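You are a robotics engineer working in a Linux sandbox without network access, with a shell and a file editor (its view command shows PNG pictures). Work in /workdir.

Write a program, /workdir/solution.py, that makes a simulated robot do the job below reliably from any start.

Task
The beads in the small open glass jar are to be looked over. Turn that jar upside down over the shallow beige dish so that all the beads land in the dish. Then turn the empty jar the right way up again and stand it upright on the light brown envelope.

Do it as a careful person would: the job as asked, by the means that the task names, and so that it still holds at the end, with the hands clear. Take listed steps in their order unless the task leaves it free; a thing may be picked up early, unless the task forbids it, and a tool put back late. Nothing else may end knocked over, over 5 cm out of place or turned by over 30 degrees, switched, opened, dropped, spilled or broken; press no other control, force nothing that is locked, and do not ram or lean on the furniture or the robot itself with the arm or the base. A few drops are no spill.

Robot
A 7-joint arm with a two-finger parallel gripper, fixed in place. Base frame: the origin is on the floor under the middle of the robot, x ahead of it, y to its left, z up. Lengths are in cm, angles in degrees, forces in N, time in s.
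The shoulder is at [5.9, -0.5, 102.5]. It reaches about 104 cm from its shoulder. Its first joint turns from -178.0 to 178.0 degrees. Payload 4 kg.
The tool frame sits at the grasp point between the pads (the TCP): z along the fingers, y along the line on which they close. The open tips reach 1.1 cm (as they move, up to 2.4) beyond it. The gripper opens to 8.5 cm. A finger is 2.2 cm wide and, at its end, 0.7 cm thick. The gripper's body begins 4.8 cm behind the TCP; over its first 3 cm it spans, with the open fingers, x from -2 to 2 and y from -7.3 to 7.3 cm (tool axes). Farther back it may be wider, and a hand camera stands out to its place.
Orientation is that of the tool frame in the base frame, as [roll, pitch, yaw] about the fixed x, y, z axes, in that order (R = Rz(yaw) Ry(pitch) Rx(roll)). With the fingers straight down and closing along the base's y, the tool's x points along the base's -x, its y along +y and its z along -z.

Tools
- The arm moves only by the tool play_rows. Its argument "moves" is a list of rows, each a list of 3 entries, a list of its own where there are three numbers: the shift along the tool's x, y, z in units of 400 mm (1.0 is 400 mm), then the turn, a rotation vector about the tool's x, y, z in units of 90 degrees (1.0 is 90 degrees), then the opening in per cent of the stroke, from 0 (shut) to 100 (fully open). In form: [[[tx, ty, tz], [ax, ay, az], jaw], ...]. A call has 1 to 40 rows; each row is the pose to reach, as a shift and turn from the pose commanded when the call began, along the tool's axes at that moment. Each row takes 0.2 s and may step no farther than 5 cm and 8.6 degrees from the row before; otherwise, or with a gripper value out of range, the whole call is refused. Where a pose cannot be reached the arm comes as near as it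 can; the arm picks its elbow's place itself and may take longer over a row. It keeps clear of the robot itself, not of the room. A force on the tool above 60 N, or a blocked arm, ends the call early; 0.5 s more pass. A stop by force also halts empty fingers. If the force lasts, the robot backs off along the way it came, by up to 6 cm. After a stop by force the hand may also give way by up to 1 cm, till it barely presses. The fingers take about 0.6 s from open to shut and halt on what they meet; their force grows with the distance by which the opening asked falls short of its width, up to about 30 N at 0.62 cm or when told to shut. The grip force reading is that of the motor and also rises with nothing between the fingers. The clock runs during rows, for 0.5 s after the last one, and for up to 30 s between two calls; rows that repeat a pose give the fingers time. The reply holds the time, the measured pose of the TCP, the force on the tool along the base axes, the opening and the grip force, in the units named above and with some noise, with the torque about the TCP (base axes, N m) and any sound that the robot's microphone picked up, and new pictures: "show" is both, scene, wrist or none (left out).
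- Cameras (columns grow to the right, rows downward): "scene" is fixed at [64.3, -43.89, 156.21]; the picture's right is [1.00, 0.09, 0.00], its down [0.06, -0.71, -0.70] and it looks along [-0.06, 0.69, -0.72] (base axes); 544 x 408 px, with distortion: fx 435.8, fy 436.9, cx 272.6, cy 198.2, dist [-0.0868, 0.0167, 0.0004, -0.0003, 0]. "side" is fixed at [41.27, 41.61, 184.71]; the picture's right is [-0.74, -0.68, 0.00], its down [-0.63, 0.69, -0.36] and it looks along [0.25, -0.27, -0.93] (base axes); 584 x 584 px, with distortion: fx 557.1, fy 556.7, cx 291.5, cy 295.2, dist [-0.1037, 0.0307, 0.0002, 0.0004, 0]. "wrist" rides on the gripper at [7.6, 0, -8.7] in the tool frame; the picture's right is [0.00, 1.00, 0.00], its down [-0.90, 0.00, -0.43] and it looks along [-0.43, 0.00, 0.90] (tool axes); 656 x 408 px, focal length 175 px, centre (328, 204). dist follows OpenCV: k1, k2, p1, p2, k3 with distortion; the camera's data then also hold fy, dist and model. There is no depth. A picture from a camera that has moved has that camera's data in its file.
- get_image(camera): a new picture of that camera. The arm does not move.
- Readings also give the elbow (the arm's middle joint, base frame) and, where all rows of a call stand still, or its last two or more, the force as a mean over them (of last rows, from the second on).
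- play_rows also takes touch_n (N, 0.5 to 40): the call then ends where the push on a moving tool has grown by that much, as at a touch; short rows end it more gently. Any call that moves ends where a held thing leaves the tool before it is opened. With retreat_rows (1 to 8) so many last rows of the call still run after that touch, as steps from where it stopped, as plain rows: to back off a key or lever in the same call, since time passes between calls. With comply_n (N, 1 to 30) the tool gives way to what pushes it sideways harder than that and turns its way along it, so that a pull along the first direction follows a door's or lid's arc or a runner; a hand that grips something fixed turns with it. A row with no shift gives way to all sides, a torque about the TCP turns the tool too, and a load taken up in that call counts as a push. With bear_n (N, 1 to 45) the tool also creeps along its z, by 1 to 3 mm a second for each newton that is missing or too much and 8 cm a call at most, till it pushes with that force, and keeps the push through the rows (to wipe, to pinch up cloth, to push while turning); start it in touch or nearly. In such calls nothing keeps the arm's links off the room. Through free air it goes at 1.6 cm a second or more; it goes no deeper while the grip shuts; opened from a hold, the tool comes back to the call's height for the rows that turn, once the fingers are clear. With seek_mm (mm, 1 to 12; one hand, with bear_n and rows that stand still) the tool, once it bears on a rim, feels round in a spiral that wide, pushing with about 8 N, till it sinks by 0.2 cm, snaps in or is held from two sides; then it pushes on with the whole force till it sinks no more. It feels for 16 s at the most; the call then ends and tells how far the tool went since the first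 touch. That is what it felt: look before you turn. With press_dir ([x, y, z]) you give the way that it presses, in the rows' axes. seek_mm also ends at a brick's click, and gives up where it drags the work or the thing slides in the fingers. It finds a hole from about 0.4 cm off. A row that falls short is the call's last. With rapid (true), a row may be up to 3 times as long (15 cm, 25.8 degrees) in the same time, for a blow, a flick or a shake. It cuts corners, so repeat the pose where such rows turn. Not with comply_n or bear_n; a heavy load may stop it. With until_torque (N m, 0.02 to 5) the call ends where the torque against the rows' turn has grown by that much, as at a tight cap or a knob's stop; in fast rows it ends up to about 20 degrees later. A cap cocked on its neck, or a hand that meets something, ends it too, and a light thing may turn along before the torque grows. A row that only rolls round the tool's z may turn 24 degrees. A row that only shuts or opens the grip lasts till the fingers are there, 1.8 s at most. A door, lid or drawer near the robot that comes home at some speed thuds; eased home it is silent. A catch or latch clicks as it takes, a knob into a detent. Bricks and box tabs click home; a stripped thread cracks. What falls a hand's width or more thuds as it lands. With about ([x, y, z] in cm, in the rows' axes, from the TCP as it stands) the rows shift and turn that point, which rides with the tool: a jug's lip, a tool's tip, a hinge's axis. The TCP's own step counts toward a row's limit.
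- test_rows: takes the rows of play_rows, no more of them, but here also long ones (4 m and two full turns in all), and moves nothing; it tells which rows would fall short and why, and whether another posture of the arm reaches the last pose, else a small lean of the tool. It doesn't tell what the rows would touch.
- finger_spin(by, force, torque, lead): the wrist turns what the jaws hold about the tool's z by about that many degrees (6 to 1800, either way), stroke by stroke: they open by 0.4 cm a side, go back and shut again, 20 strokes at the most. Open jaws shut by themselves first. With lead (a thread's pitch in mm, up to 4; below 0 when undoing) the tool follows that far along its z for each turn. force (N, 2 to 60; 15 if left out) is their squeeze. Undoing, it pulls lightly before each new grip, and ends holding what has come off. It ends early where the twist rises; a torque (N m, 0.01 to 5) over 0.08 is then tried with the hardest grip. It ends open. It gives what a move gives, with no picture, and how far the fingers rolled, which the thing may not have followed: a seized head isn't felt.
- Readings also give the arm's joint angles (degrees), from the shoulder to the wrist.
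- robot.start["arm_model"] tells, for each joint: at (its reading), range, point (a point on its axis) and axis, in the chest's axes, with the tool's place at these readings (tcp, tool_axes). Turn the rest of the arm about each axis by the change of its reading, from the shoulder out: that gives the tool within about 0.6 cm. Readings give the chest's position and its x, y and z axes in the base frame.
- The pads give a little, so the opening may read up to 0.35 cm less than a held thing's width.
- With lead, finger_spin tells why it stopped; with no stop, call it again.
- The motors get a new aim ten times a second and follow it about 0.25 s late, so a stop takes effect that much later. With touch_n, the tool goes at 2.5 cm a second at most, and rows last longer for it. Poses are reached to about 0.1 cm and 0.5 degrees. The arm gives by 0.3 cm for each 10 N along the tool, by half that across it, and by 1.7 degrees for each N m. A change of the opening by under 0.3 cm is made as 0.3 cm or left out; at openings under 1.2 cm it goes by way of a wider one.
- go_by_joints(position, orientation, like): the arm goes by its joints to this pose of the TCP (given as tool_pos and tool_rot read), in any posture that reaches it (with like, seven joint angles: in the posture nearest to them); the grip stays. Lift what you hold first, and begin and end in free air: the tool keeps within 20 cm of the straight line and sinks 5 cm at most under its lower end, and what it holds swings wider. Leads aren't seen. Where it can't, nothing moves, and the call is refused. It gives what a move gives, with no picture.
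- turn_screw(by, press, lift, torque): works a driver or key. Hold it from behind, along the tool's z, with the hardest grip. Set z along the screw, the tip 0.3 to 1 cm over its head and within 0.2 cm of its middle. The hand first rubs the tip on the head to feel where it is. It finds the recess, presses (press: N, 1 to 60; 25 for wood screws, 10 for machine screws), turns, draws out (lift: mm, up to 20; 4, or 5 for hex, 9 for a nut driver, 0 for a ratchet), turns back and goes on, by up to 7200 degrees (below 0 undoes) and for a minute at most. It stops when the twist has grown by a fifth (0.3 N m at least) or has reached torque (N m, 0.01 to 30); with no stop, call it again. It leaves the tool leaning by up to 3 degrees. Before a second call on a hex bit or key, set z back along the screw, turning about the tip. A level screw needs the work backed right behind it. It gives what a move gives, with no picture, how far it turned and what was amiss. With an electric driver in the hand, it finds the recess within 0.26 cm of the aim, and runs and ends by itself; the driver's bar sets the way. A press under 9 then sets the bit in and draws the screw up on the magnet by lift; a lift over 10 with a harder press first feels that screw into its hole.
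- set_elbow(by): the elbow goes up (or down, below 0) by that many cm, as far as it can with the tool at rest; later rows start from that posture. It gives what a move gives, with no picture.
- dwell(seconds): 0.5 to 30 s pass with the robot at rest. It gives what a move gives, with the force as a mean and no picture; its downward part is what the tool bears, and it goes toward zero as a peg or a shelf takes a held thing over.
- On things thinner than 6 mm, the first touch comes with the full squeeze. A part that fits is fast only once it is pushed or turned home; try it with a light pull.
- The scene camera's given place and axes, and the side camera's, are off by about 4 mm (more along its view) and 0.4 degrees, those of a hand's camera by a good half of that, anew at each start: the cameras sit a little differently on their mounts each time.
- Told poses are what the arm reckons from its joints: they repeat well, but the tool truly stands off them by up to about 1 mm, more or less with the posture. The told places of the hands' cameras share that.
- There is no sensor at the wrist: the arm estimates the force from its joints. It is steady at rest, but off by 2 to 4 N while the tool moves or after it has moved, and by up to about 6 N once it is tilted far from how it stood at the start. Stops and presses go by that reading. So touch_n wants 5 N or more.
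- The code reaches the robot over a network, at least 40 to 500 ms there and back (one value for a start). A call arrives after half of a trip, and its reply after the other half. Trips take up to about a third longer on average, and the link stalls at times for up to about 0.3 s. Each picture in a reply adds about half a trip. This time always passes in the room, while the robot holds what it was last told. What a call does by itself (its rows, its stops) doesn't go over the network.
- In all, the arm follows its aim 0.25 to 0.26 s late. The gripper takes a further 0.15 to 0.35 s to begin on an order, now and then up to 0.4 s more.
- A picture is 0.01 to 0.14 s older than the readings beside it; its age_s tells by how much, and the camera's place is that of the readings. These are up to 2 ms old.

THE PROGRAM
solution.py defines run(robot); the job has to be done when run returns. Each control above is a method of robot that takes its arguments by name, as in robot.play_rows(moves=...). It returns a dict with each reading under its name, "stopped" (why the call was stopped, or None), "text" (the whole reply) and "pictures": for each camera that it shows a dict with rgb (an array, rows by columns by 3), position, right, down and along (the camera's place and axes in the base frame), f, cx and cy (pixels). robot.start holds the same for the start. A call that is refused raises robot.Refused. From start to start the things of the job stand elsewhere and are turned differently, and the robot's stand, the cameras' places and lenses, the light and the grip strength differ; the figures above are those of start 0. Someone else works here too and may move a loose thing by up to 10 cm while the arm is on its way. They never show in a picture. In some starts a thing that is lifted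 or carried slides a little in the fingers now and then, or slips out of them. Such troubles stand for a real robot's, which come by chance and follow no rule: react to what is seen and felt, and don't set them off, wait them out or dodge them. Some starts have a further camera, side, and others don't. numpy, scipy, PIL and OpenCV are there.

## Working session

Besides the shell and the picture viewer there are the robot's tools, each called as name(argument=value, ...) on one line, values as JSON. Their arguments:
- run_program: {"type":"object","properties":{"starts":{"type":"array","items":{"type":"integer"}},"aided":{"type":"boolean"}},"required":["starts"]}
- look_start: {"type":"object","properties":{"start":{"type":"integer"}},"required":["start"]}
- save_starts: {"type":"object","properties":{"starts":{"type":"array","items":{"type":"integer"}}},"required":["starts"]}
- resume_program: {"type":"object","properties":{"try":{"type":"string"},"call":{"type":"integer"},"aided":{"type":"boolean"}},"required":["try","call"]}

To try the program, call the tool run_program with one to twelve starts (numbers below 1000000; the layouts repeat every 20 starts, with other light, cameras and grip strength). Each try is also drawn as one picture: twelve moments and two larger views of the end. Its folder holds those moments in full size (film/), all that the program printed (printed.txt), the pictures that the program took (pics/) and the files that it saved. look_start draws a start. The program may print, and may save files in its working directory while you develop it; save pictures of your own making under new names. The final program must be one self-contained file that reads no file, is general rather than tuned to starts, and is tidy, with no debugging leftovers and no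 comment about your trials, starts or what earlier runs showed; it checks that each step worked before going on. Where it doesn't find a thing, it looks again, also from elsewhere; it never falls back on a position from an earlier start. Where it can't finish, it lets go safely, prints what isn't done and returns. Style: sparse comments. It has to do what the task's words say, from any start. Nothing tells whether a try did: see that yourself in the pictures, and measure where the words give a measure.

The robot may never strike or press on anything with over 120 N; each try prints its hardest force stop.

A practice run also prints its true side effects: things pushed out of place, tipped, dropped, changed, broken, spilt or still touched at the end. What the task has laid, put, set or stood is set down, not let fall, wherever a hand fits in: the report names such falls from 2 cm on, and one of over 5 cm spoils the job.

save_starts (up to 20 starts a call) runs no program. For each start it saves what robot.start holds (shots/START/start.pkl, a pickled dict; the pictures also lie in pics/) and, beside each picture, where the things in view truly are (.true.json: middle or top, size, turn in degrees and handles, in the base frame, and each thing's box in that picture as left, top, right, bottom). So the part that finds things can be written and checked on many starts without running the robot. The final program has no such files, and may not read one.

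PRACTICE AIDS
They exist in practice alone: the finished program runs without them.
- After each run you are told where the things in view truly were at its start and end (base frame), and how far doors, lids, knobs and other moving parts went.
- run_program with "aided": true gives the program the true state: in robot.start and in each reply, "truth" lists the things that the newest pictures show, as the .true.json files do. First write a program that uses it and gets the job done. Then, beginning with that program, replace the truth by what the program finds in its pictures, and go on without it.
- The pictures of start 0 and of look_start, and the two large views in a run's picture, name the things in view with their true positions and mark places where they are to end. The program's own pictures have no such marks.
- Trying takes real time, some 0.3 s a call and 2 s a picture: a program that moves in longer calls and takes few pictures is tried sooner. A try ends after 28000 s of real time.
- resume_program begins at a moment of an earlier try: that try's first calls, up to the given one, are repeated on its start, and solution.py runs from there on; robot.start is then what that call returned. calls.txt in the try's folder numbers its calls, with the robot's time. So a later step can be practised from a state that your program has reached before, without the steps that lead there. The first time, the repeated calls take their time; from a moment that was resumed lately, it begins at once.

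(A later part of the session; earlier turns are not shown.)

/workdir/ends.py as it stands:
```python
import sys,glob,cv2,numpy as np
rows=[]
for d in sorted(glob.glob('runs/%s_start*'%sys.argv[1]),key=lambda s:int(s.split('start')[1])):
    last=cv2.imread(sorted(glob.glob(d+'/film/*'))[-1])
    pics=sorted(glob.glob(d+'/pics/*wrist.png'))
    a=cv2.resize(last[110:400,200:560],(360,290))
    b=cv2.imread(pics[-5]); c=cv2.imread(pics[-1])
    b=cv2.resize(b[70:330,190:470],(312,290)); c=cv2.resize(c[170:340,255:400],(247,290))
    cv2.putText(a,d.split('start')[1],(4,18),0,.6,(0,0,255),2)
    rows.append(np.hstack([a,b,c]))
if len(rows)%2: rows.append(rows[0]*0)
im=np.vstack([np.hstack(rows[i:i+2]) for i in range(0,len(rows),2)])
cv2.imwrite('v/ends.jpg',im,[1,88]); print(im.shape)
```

View /workdir/v/ends.jpg

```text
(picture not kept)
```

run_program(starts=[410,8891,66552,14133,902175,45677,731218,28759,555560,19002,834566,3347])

```text
start 410: the program ran to its end; ended at 79 s after 44 calls; force stops 0; side effects: none; picture: runs/015_start410/film.png
truly, at the start (base frame, cm): bead jar middle [58.4, 33.1, 83.1], turned 166.0 degrees; scrap dish middle [66.1, -1.7, 81.5], turned 52.0 degrees; kraft envelope middle [67.8, 48.2, 80.0], turned -77.0 degrees
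truly, at the end (base frame, cm): bead jar middle [68.0, 48.2, 83.2], turned -169.0 degrees; scrap dish middle [66.1, -1.7, 81.5], turned 52.0 degrees; kraft envelope middle [67.8, 48.2, 80.0], turned -77.0 degrees; rust card base middle [91.5, 62.5, 80.0], turned -93.0 degrees; big acorn mask middle [87.2, 22.5, 80.2], turned -80.0 degrees; round magnet middle [96.0, 35.4, 81.0], turned 90.0 degrees; clear press lid middle [99.5, 41.4, 81.4], turned to -0.0 degrees (shut 0.0, open 180.0); stamp press middle [99.5, 40.7, 80.9], turned -86.0 degrees; bone folder middle [92.6, 71.2, 80.3], turned -2.0 degrees
truly, parts that move: clear press lid turns from 0 (shut) to 180 (open) degrees: -0 at the start, -0 to -0 on the way, -0 at the end; tweezers leg turns from 0 (shut) to 4 (open) degrees: -0 at the start, -0 to -0 on the way, -0 at the end
Done.

start 8891: the program ran to its end; ended at 80 s after 46 calls; force stops 0; side effects: none; picture: runs/015_start8891/film.png
truly, at the start (base frame, cm): bead jar middle [77.5, 37.9, 83.1], turned -32.0 degrees; scrap dish middle [61.5, 11.1, 81.5], turned -111.0 degrees; kraft envelope middle [68.1, 57.0, 80.0], turned 49.0 degrees
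truly, at the end (base frame, cm): bead jar middle [68.6, 56.8, 83.2], turned -5.0 degrees; scrap dish middle [61.5, 11.1, 81.5], turned -111.0 degrees; kraft envelope middle [68.1, 57.0, 80.0], turned 49.0 degrees; rust card base middle [91.5, 67.5, 80.0], turned -93.0 degrees; round magnet middle [96.0, 40.4, 81.0], turned 90.0 degrees; bone folder middle [92.6, 76.2, 80.3], turned -2.0 degrees; big acorn mask middle [87.2, 27.5, 80.2], turned -80.0 degrees; clear press lid middle [99.5, 46.4, 81.4], turned to -0.0 degrees (shut 0.0, open 180.0); stamp press middle [99.5, 45.7, 80.9], turned -86.0 degrees; slim acorn mask middle [89.7, 26.8, 80.2], turned -80.0 degrees
truly, parts that move: clear press lid turns from 0 (shut) to 180 (open) degrees: -0 at the start, -0 to -0 on the way, -0 at the end; tweezers leg turns from 0 (shut) to 4 (open) degrees: -0 at the start, -0 to -0 on the way, -0 at the end
Done.

start 66552: the program ran to its end; ended at 75 s after 44 calls; force stops 0; side effects: none; picture: runs/015_start66552/film.png
truly, at the start (base frame, cm): bead jar middle [48.2, 23.1, 83.1], turned 76.0 degrees; scrap dish middle [49.5, 8.1, 81.5], turned -66.0 degrees; kraft envelope middle [58.0, 48.2, 80.0], turned 65.0 degrees
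truly, at the end (base frame, cm): bead jar middle [58.5, 48.0, 83.2], turned 117.0 degrees; scrap dish middle [49.5, 8.1, 81.5], turned -66.0 degrees; kraft envelope middle [58.0, 48.2, 80.0], turned 65.0 degrees; big acorn mask middle [77.2, 27.5, 80.2], turned -80.0 degrees; round magnet middle [86.0, 40.4, 81.0], turned 90.0 degrees; rust card base middle [81.5, 67.5, 80.0], turned -93.0 degrees; slim acorn mask middle [79.7, 26.8, 80.2], turned -80.0 degrees; clear press lid middle [89.5, 46.4, 81.4], turned to -0.0 degrees (shut 0.0, open 180.0); round acorn mask middle [80.9, 25.1, 80.2], turned -80.0 degrees; stamp press middle [89.5, 45.7, 80.9], turned -86.0 degrees; leaf card middle [83.0, 26.1, 80.2], turned -80.0 degrees; birch leaf mask middle [84.0, 27.2, 80.2], turned -80.0 degrees
truly, parts that move: tweezers leg turns from 0 (shut) to 4 (open) degrees: -0 at the start, -0 to -0 on the way, -0 at the end; clear press lid turns from 0 (shut) to 180 (open) degrees: -0 at the start, -0 to -0 on the way, -0 at the end
Done.

start 14133: the program ran to its end; ended at 80 s after 44 calls; force stops 0; side effects: none; picture: runs/015_start14133/film.png
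truly, at the start (base frame, cm): bead jar middle [47.0, 16.2, 83.1], turned -178.0 degrees; scrap dish middle [56.6, -2.4, 81.5], turned -137.0 degrees; kraft envelope middle [55.3, 41.4, 80.0], turned -144.0 degrees
truly, at the end (base frame, cm): bead jar middle [55.5, 41.4, 83.2], turned -140.0 degrees; scrap dish middle [56.6, -2.4, 81.5], turned -137.0 degrees; kraft envelope middle [55.3, 41.4, 80.0], turned -144.0 degrees; big acorn mask middle [77.2, 27.5, 80.2], turned -80.0 degrees; round acorn mask middle [80.9, 25.1, 80.2], turned -80.0 degrees; round magnet middle [86.0, 40.4, 81.0], turned 90.0 degrees; leaf card middle [83.0, 26.1, 80.2], turned -80.0 degrees; birch leaf mask middle [84.0, 27.2, 80.2], turned -80.0 degrees; beech leaf mask middle [83.4, 23.2, 80.2], turned -80.0 degrees; clear press lid middle [89.5, 46.4, 81.4], turned to -0.0 degrees (shut 0.0, open 180.0); rust card base middle [81.5, 67.5, 80.0], turned -93.0 degrees
truly, parts that move: tweezers leg turns from 0 (shut) to 4 (open) degrees: -0 at the start, -0 to -0 on the way, -0 at the end; clear press lid turns from 0 (shut) to 180 (open) degrees: -0 at the start, -0 to -0 on the way, -0 at the end
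Done.

start 902175: the program ran to its end; ended at 82 s after 44 calls; force stops 0; side effects: none; picture: runs/015_start902175/film.png
truly, at the start (base frame, cm): bead jar middle [63.1, 27.5, 83.1], turned 49.0 degrees; scrap dish middle [60.1, -4.5, 81.5], turned 152.0 degrees; kraft envelope middle [66.6, 50.7, 80.0], turned 96.0 degrees
truly, at the end (base frame, cm): bead jar middle [66.9, 50.8, 83.2], turned 81.0 degrees; scrap dish middle [60.1, -4.5, 81.5], turned 152.0 degrees; kraft envelope middle [66.6, 50.7, 80.0], turned 96.0 degrees; rust card base middle [86.5, 67.5, 80.0], turned -93.0 degrees; big acorn mask middle [82.2, 27.5, 80.2], turned -80.0 degrees; round magnet middle [91.0, 40.4, 81.0], turned 90.0 degrees; clear press lid middle [94.5, 46.4, 81.4], turned to -0.0 degrees (shut 0.0, open 180.0); stamp press middle [94.5, 45.7, 80.9], turned -86.0 degrees; round acorn mask middle [85.9, 25.1, 80.2], turned -80.0 degrees; leaf card middle [88.0, 26.1, 80.2], turned -80.0 degrees; birch leaf mask middle [89.0, 27.2, 80.2], turned -80.0 degrees; round magnet middle [98.1, 50.5, 81.0], turned -90.0 degrees; bone folder middle [87.6, 76.2, 80.3], turned -2.0 degrees; beech leaf mask middle [88.4, 23.2, 80.2], turned -80.0 degrees
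truly, parts that move: tweezers leg turns from 0 (shut) to 4 (open) degrees: -0 at the start, -0 to -0 on the way, -0 at the end; clear press lid turns from 0 (shut) to 180 (open) degrees: -0 at the start, -0 to -0 on the way, -0 at the end
Done.

start 45677: the program ran to its end; ended at 85 s after 44 calls; force stops 0; side effects: none; picture: runs/015_start45677/film.png
truly, at the start (base frame, cm): bead jar middle [60.5, 17.9, 83.1], turned -119.0 degrees; scrap dish middle [69.4, -15.7, 81.5], turned 148.0 degrees; kraft envelope middle [65.5, 33.4, 80.0], turned 124.0 degrees
truly, at the end (base frame, cm): bead jar middle [65.7, 33.4, 83.2], turned -97.0 degrees; scrap dish middle [69.4, -15.7, 81.5], turned 148.0 degrees; kraft envelope middle [65.5, 33.4, 80.0], turned 124.0 degrees; big acorn mask middle [82.2, 22.5, 80.2], turned -80.0 degrees; slim acorn mask middle [84.7, 21.8, 80.2], turned -80.0 degrees; round acorn mask middle [85.9, 20.1, 80.2], turned -80.0 degrees; round magnet middle [91.0, 35.4, 81.0], turned 90.0 degrees; leaf card middle [88.0, 21.1, 80.2], turned -80.0 degrees; birch leaf mask middle [89.0, 22.2, 80.2], turned -80.0 degrees; beech leaf mask middle [88.4, 18.2, 80.2], turned -80.0 degrees; clear press lid middle [94.5, 41.4, 81.4], turned to -0.0 degrees (shut 0.0, open 180.0); stamp press middle [94.5, 40.7, 80.9], turned -86.0 degrees; maple leaf mask middle [92.6, 19.8, 80.2], turned -80.0 degrees; rust card base middle [86.5, 62.5, 80.0], turned -93.0 degrees; round magnet middle [98.1, 45.5, 81.0], turned -90.0 degrees; small acorn mask middle [96.2, 21.7, 80.2], turned -115.0 degrees
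truly, parts that move: tweezers leg turns from 0 (shut) to 4 (open) degrees: -0 at the start, -0 to -0 on the way, -0 at the end; clear press lid turns from 0 (shut) to 180 (open) degrees: -0 at the start, -0 to -0 on the way, -0 at the end
Done.

start 731218: the program ran to its end; ended at 77 s after 44 calls; force stops 0; side effects: none; picture: runs/015_start731218/film.png
truly, at the start (base frame, cm): bead jar middle [67.5, 11.6, 83.1], turned 27.0 degrees; scrap dish middle [60.7, -12.4, 81.5], turned 81.0 degrees; kraft envelope middle [67.9, 37.5, 80.0], turned 46.0 degrees
truly, at the end (base frame, cm): bead jar middle [68.1, 37.4, 83.2], turned 60.0 degrees; scrap dish middle [60.7, -12.4, 81.5], turned 81.0 degrees; kraft envelope middle [67.9, 37.5, 80.0], turned 46.0 degrees; big acorn mask middle [87.2, 22.5, 80.2], turned -80.0 degrees; round magnet middle [96.0, 35.4, 81.0], turned 90.0 degrees; round acorn mask middle [90.9, 20.1, 80.2], turned -80.0 degrees; leaf card middle [93.0, 21.1, 80.2], turned -80.0 degrees; birch leaf mask middle [94.0, 22.2, 80.2], turned -80.0 degrees; clear press lid middle [99.5, 41.4, 81.4], turned to -0.0 degrees (shut 0.0, open 180.0); rust card base middle [91.5, 62.5, 80.0], turned -93.0 degrees; stamp press middle [99.5, 40.7, 80.9], turned -86.0 degrees; beech leaf mask middle [93.4, 18.2, 80.2], turned -80.0 degrees
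truly, parts that move: tweezers leg turns from 0 (shut) to 4 (open) degrees: -0 at the start, -0 to -0 on the way, -0 at the end; clear press lid turns from 0 (shut) to 180 (open) degrees: -0 at the start, -0 to -0 on the way, -0 at the end
Done.

start 28759: the program ran to its end; ended at 93 s after 44 calls; force stops 0; side effects: none; picture: runs/015_start28759/film.png
truly, at the start (base frame, cm): bead jar middle [66.4, 23.6, 83.1], turned 50.0 degrees; scrap dish middle [69.3, -7.4, 81.5], turned -5.0 degrees; kraft envelope middle [72.3, 39.9, 80.0], turned -26.0 degrees
truly, at the end (base frame, cm): bead jar middle [72.4, 40.1, 83.2], turned 74.0 degrees; scrap dish middle [69.3, -7.4, 81.5], turned -5.0 degrees; kraft envelope middle [72.3, 39.9, 80.0], turned -26.0 degrees; big acorn mask middle [87.2, 22.5, 80.2], turned -80.0 degrees; round magnet middle [96.0, 35.4, 81.0], turned 90.0 degrees; slim acorn mask middle [89.7, 21.8, 80.2], turned -80.0 degrees; round acorn mask middle [90.9, 20.1, 80.2], turned -80.0 degrees; rust card base middle [91.5, 62.5, 80.0], turned -93.0 degrees; clear press lid middle [99.5, 41.4, 81.4], turned to -0.0 degrees (shut 0.0, open 180.0); stamp press middle [99.5, 40.8, 80.9], turned -86.0 degrees; leaf card middle [93.0, 21.1, 80.2], turned -80.0 degrees; birch leaf mask middle [94.0, 22.2, 80.2], turned -80.0 degrees; beech leaf mask middle [93.4, 18.2, 80.2], turned -80.0 degrees; round magnet middle [103.1, 45.6, 81.0], turned -90.0 degrees; maple leaf mask middle [97.6, 19.8, 80.2], turned -80.0 degrees; bone folder middle [92.6, 71.2, 80.3], turned -2.0 degrees
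truly, parts that move: tweezers leg turns from 0 (shut) to 4 (open) degrees: -0 at the start, -0 to -0 on the way, -0 at the end; clear press lid turns from 0 (shut) to 180 (open) degrees: -0 at the start, -0 to -0 on the way, -0 at the end
Done.

start 555560: the program ran to its end; ended at 77 s after 44 calls; force stops 0; side effects: none; picture: runs/015_start555560/film.png
truly, at the start (base frame, cm): bead jar middle [61.7, 20.8, 83.1], turned 85.0 degrees; scrap dish middle [75.9, -2.0, 81.5], turned 65.0 degrees; kraft envelope middle [69.0, 48.7, 80.0], turned -67.0 degrees
truly, at the end (base frame, cm): bead jar middle [69.2, 48.7, 83.2], turned 128.0 degrees; scrap dish middle [75.9, -2.0, 81.5], turned 65.0 degrees; kraft envelope middle [69.0, 48.7, 80.0], turned -67.0 degrees; rust card base middle [91.5, 62.5, 80.0], turned -93.0 degrees; round magnet middle [96.0, 35.4, 81.0], turned 90.0 degrees; big acorn mask middle [87.2, 22.5, 80.2], turned -80.0 degrees; clear press lid middle [99.5, 41.4, 81.4], turned to -0.0 degrees (shut 0.0, open 180.0); stamp press middle [99.5, 40.7, 80.9], turned -86.0 degrees; bone folder middle [92.6, 71.2, 80.3], turned -2.0 degrees; round acorn mask middle [90.9, 20.1, 80.2], turned -80.0 degrees
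truly, parts that move: tweezers leg turns from 0 (shut) to 4 (open) degrees: -0 at the start, -0 to -0 on the way, -0 at the end; clear press lid turns from 0 (shut) to 180 (open) degrees: -0 at the start, -0 to -0 on the way, -0 at the end
Done.

start 19002: the program ran to its end; ended at 80 s after 44 calls; force stops 0; side effects: none; picture: runs/015_start19002/film.png
truly, at the start (base frame, cm): bead jar middle [53.3, -1.0, 83.1], turned -135.0 degrees; scrap dish middle [67.8, 1.7, 81.5], turned 120.0 degrees; kraft envelope middle [63.5, 26.1, 80.0], turned 147.0 degrees
truly, at the end (base frame, cm): bead jar middle [63.7, 26.5, 83.2], turned -91.0 degrees; scrap dish middle [67.8, 1.7, 81.5], turned 120.0 degrees; kraft envelope middle [63.5, 26.1, 80.0], turned 147.0 degrees; big acorn mask middle [82.2, 17.5, 80.2], turned -80.0 degrees; slim acorn mask middle [84.7, 16.8, 80.2], turned -80.0 degrees; round acorn mask middle [85.9, 15.1, 80.2], turned -80.0 degrees; round magnet middle [91.0, 30.4, 81.0], turned 90.0 degrees; leaf card middle [88.0, 16.1, 80.2], turned -80.0 degrees; birch leaf mask middle [89.0, 17.2, 80.2], turned -80.0 degrees; beech leaf mask middle [88.4, 13.2, 80.2], turned -80.0 degrees; clear press lid middle [94.5, 36.4, 81.4], turned to -0.0 degrees (shut 0.0, open 180.0); stamp press middle [94.5, 35.7, 80.9], turned -86.0 degrees; maple leaf mask middle [92.6, 14.8, 80.2], turned -80.0 degrees; rust card base middle [86.5, 57.5, 80.0], turned -93.0 degrees
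truly, parts that move: tweezers leg turns from 0 (shut) to 4 (open) degrees: -0 at the start, -0 to -0 on the way, -0 at the end; clear press lid turns from 0 (shut) to 180 (open) degrees: -0 at the start, -0 to -0 on the way, -0 at the end
Done.

start 834566: the program ran to its end; ended at 89 s after 44 calls; force stops 0; side effects: none; picture: runs/015_start834566/film.png
truly, at the start (base frame, cm): bead jar middle [61.6, 20.2, 83.1], turned 23.0 degrees; scrap dish middle [79.2, -15.9, 81.5], turned -4.0 degrees; kraft envelope middle [71.8, 49.9, 80.0], turned 34.0 degrees
truly, at the end (base frame, cm): bead jar middle [71.4, 50.2, 83.2], turned 69.0 degrees; scrap dish middle [79.2, -15.9, 81.5], turned -4.0 degrees; kraft envelope middle [71.8, 49.9, 80.0], turned 34.0 degrees; rust card base middle [91.5, 62.5, 80.0], turned -93.0 degrees; round magnet middle [96.0, 35.4, 81.0], turned 90.0 degrees; big acorn mask middle [87.2, 22.5, 80.2], turned -80.0 degrees; clear press lid middle [99.5, 41.4, 81.4], turned to -0.0 degrees (shut 0.0, open 180.0); bone folder middle [92.6, 71.2, 80.3], turned -2.0 degrees; stamp press middle [99.5, 40.7, 80.9], turned -86.0 degrees; round magnet middle [103.1, 45.5, 81.0], turned -90.0 degrees; round acorn mask middle [90.9, 20.1, 80.2], turned -80.0 degrees
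truly, parts that move: tweezers leg turns from 0 (shut) to 4 (open) degrees: -0 at the start, -0 to -0 on the way, -0 at the end; clear press lid turns from 0 (shut) to 180 (open) degrees: -0 at the start, -0 to -0 on the way, -0 at the end
Done.

start 3347: the program ran to its end; ended at 83 s after 44 calls; force stops 0; side effects: none; picture: runs/015_start3347/film.png
truly, at the start (base frame, cm): bead jar middle [64.2, 8.7, 83.1], turned 125.0 degrees; scrap dish middle [66.7, -12.1, 81.5], turned 122.0 degrees; kraft envelope middle [61.4, 26.4, 80.0], turned 66.0 degrees
truly, at the end (base frame, cm): bead jar middle [61.5, 26.3, 83.2], turned 140.0 degrees; scrap dish middle [66.7, -12.1, 81.5], turned 121.0 degrees; kraft envelope middle [61.4, 26.4, 80.0], turned 66.0 degrees; big acorn mask middle [77.2, 22.5, 80.2], turned -80.0 degrees; slim acorn mask middle [79.7, 21.8, 80.2], turned -80.0 degrees; round acorn mask middle [80.9, 20.1, 80.2], turned -80.0 degrees; leaf card middle [83.0, 21.1, 80.2], turned -80.0 degrees; birch leaf mask middle [84.0, 22.2, 80.2], turned -80.0 degrees; round magnet middle [86.0, 35.4, 81.0], turned 90.0 degrees; beech leaf mask middle [83.4, 18.2, 80.2], turned -80.0 degrees; maple leaf mask middle [87.6, 19.8, 80.2], turned -80.0 degrees; clear press lid middle [89.5, 41.4, 81.4], turned to -0.0 degrees (shut 0.0, open 180.0); stamp press middle [89.5, 40.8, 80.9], turned -86.0 degrees; small acorn mask middle [91.2, 21.8, 80.2], turned -115.0 degrees; tweezers leg middle [82.3, 3.9, 80.7], turned to -0.0 degrees (shut 0.0, open 4.0); bent tweezers middle [82.7, 3.3, 81.0], turned 7.0 degrees
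truly, parts that move: tweezers leg turns from 0 (shut) to 4 (open) degrees: -0 at the start, -0 to -0 on the way, -0 at the end; clear press lid turns from 0 (shut) to 180 (open) degrees: -0 at the start, -0 to -0 on the way, -0 at the end
Done.
```

```bash
cd /workdir && python ends.py 015 && for r in 012_start100 013_start110 014_start2040 015_start3347; do cmp solution.py runs/$r/solution.py && echo same as $r; done; cmp solution.py job.py && echo clean build; grep -nE "truth|open\(|pickle|inject|_note|import " solution.py; grep -n "#" solution.py; echo; cat runs/01[2-5]_start*/printed.txt | sort | uniq -c; grep -l Trouble runs/01[2-5]_start*/printed.txt; for r in 012_start100 013_start119 014_start250014; do echo == $r; sed -n 9,18p runs/$r/calls.txt | tr '\n' ';'; echo; done
```

```text
(1740, 1838, 3)
same as 012_start100
same as 013_start110
same as 014_start2040
same as 015_start3347
clean build
2:import contextlib
3:import itertools
5:import cv2
6:import numpy as np
7:from scipy.spatial.transform import Rotation
257:        # A ring looks alike when tilted as far to the other side of the line of sight.

     46 Done.
      3 Trouble: the jar slipped out of the fingers
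runs/012_start100/printed.txt
runs/013_start119/printed.txt
runs/014_start250014/printed.txt
== 012_start100
9 18.9 s get_image;10 20.6 s play_rows;11 22.3 s play_rows;12 22.5 s get_image;13 23.7 s play_rows;14 25.2 s play_rows;15 26.9 s play_rows;16 32.0 s go_by_joints;17 32.2 s get_image;18 32.6 s test_rows;
== 013_start119
9 15.8 s get_image;10 17.7 s play_rows;11 19.2 s play_rows;12 19.3 s get_image;13 22.6 s play_rows;14 24.4 s play_rows;15 25.9 s play_rows;16 29.8 s go_by_joints;17 29.9 s get_image;18 30.2 s test_rows;
== 014_start250014
9 17.3 s get_image;10 18.9 s play_rows;11 20.4 s play_rows;12 20.5 s get_image;13 22.4 s play_rows;14 23.9 s play_rows;15 25.5 s play_rows;16 29.9 s go_by_joints;17 30.0 s get_image;18 30.3 s test_rows;
```

View /workdir/v/ends.jpg

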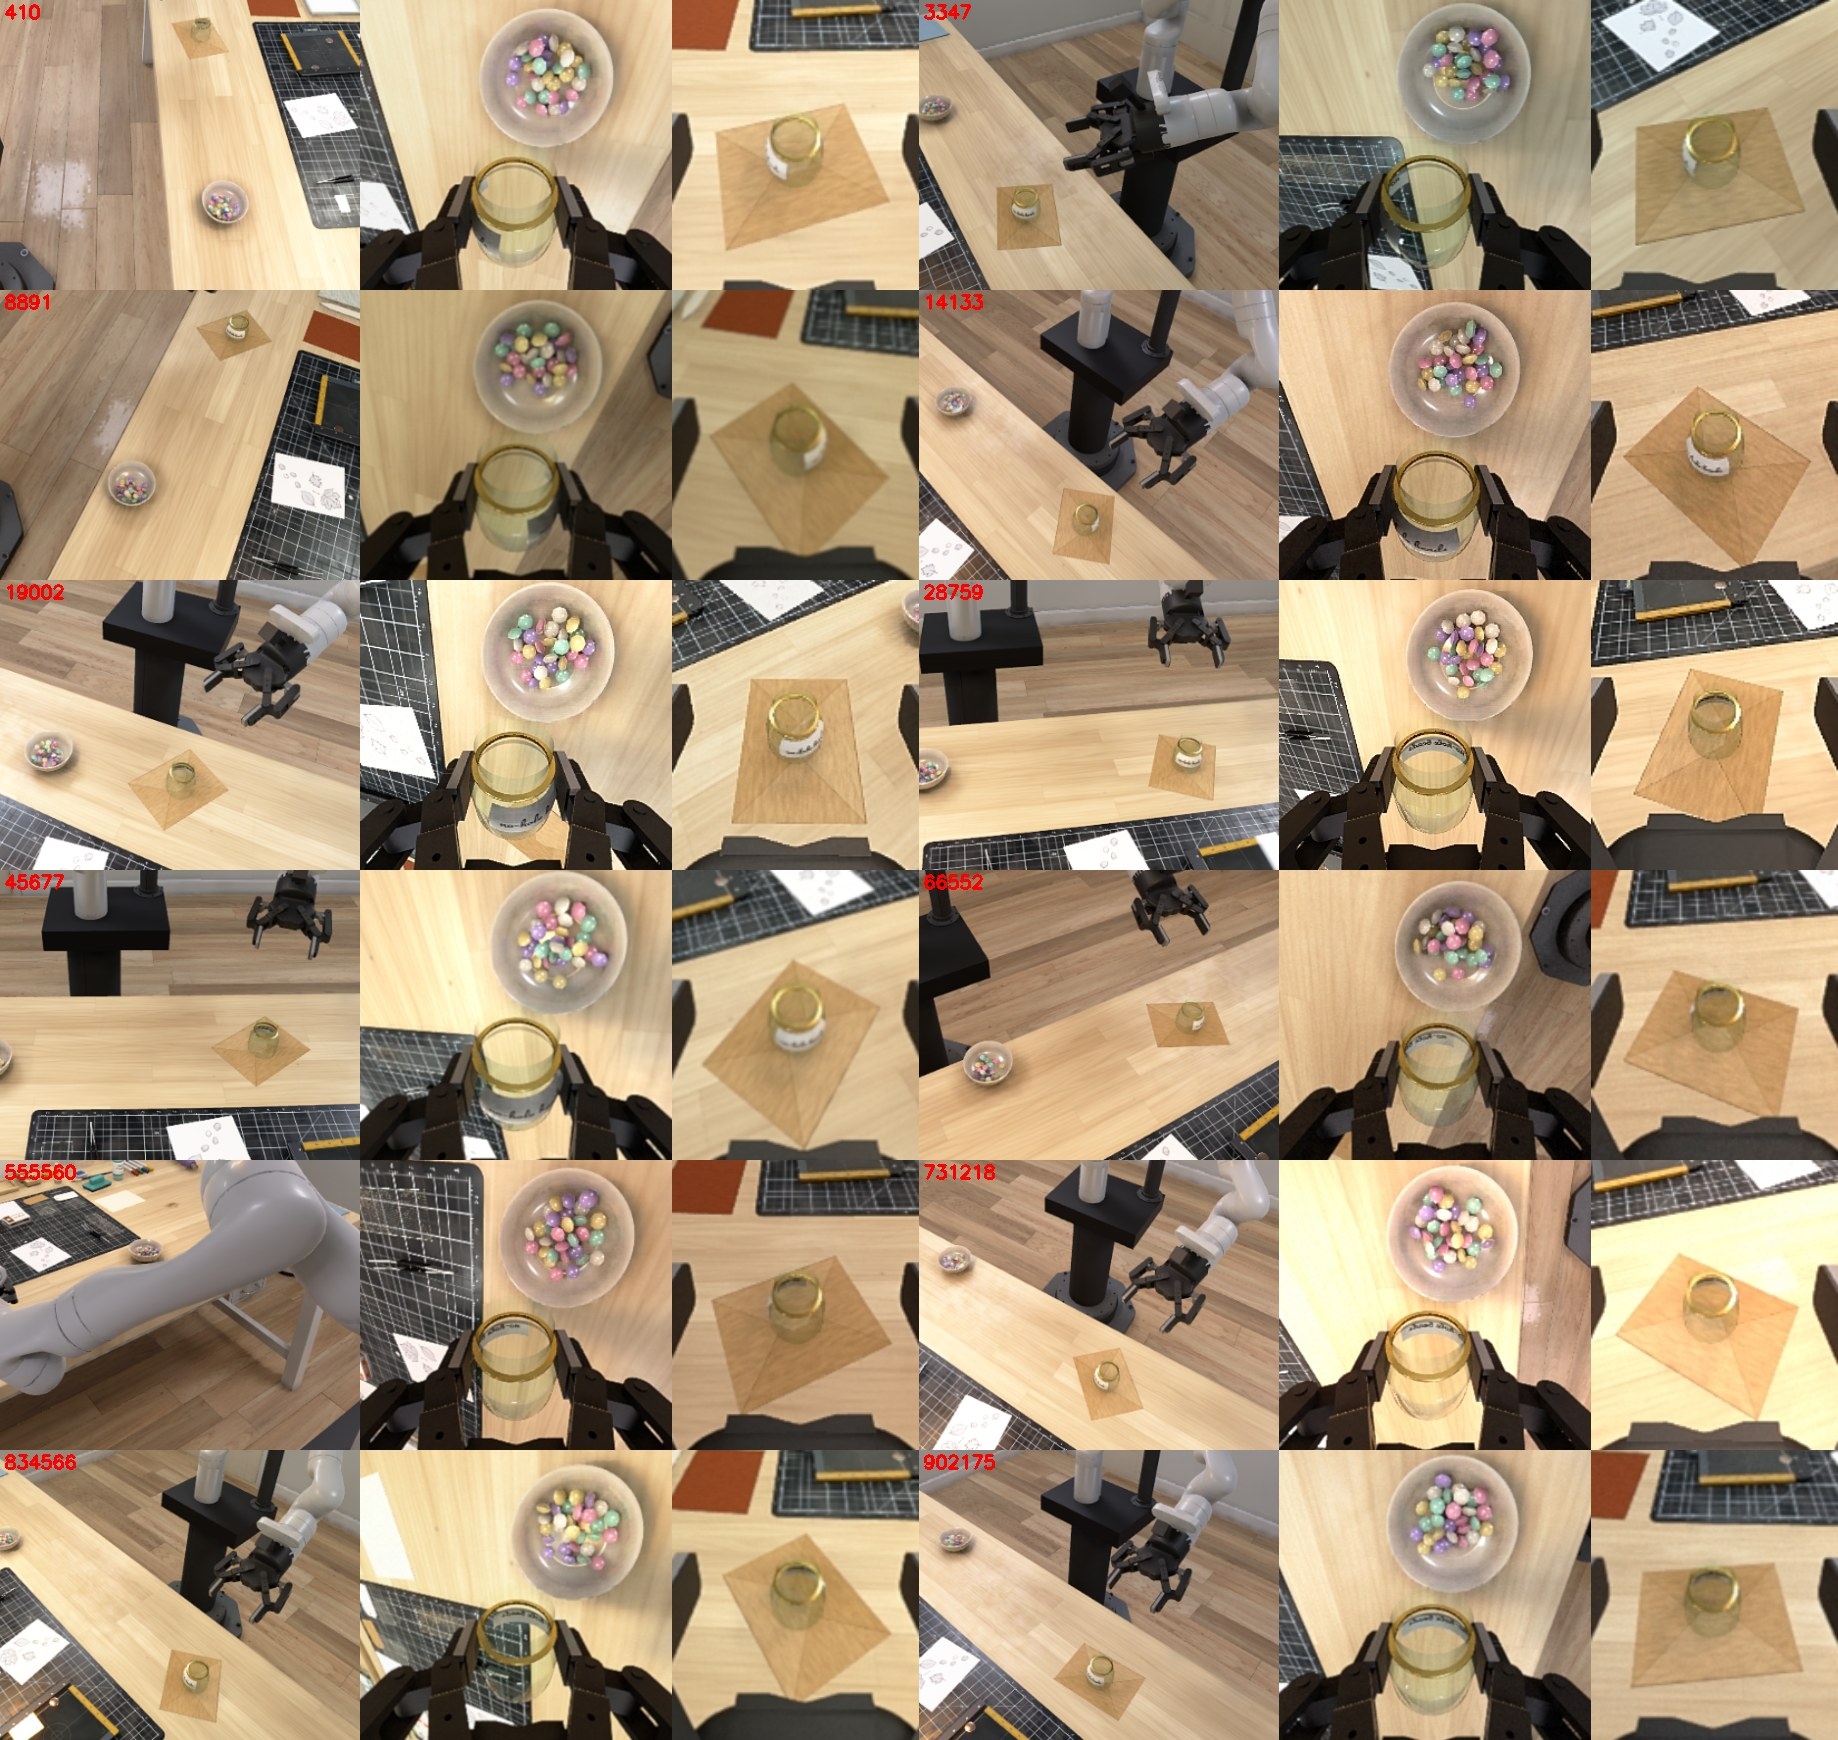

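```bash
cd /workdir && python - <<'E'
import cv2,glob,numpy as np
rows=[]
for d in ('012_start100','013_start119','014_start250014'):
    p=sorted(glob.glob(f'runs/{d}/pics/*wrist.png'))
    ims=[cv2.imread(p[i])[40:360,130:530].copy() for i in (5,6,7)]
    cv2.putText(ims[0],d,(4,18),0,.6,(0,0,255),2)
    rows.append(np.hstack(ims))
cv2.imwrite('v/slips.jpg',np.vstack(rows),[1,90])
E
```

```text
(no output)
```

View /workdir/v/slips.jpg

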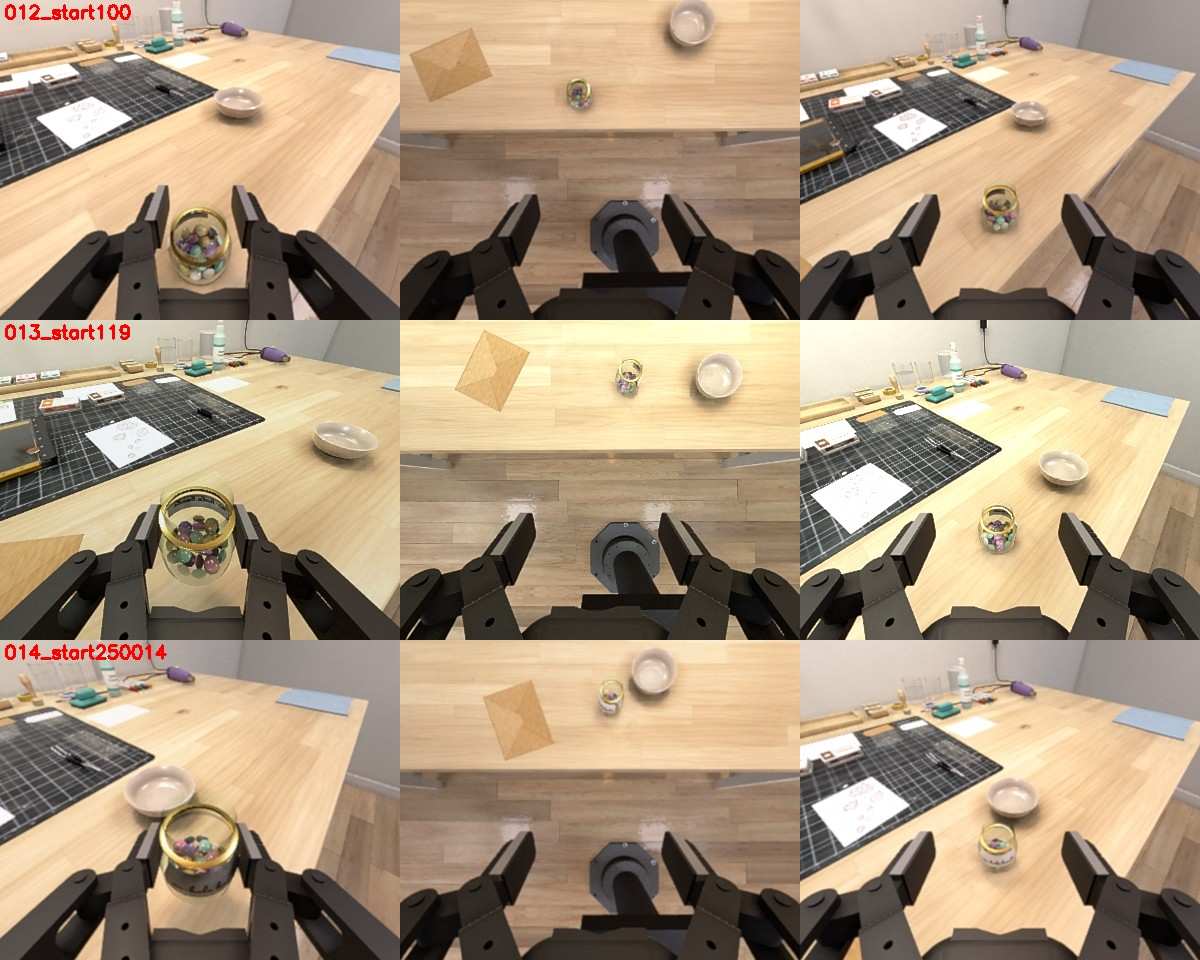

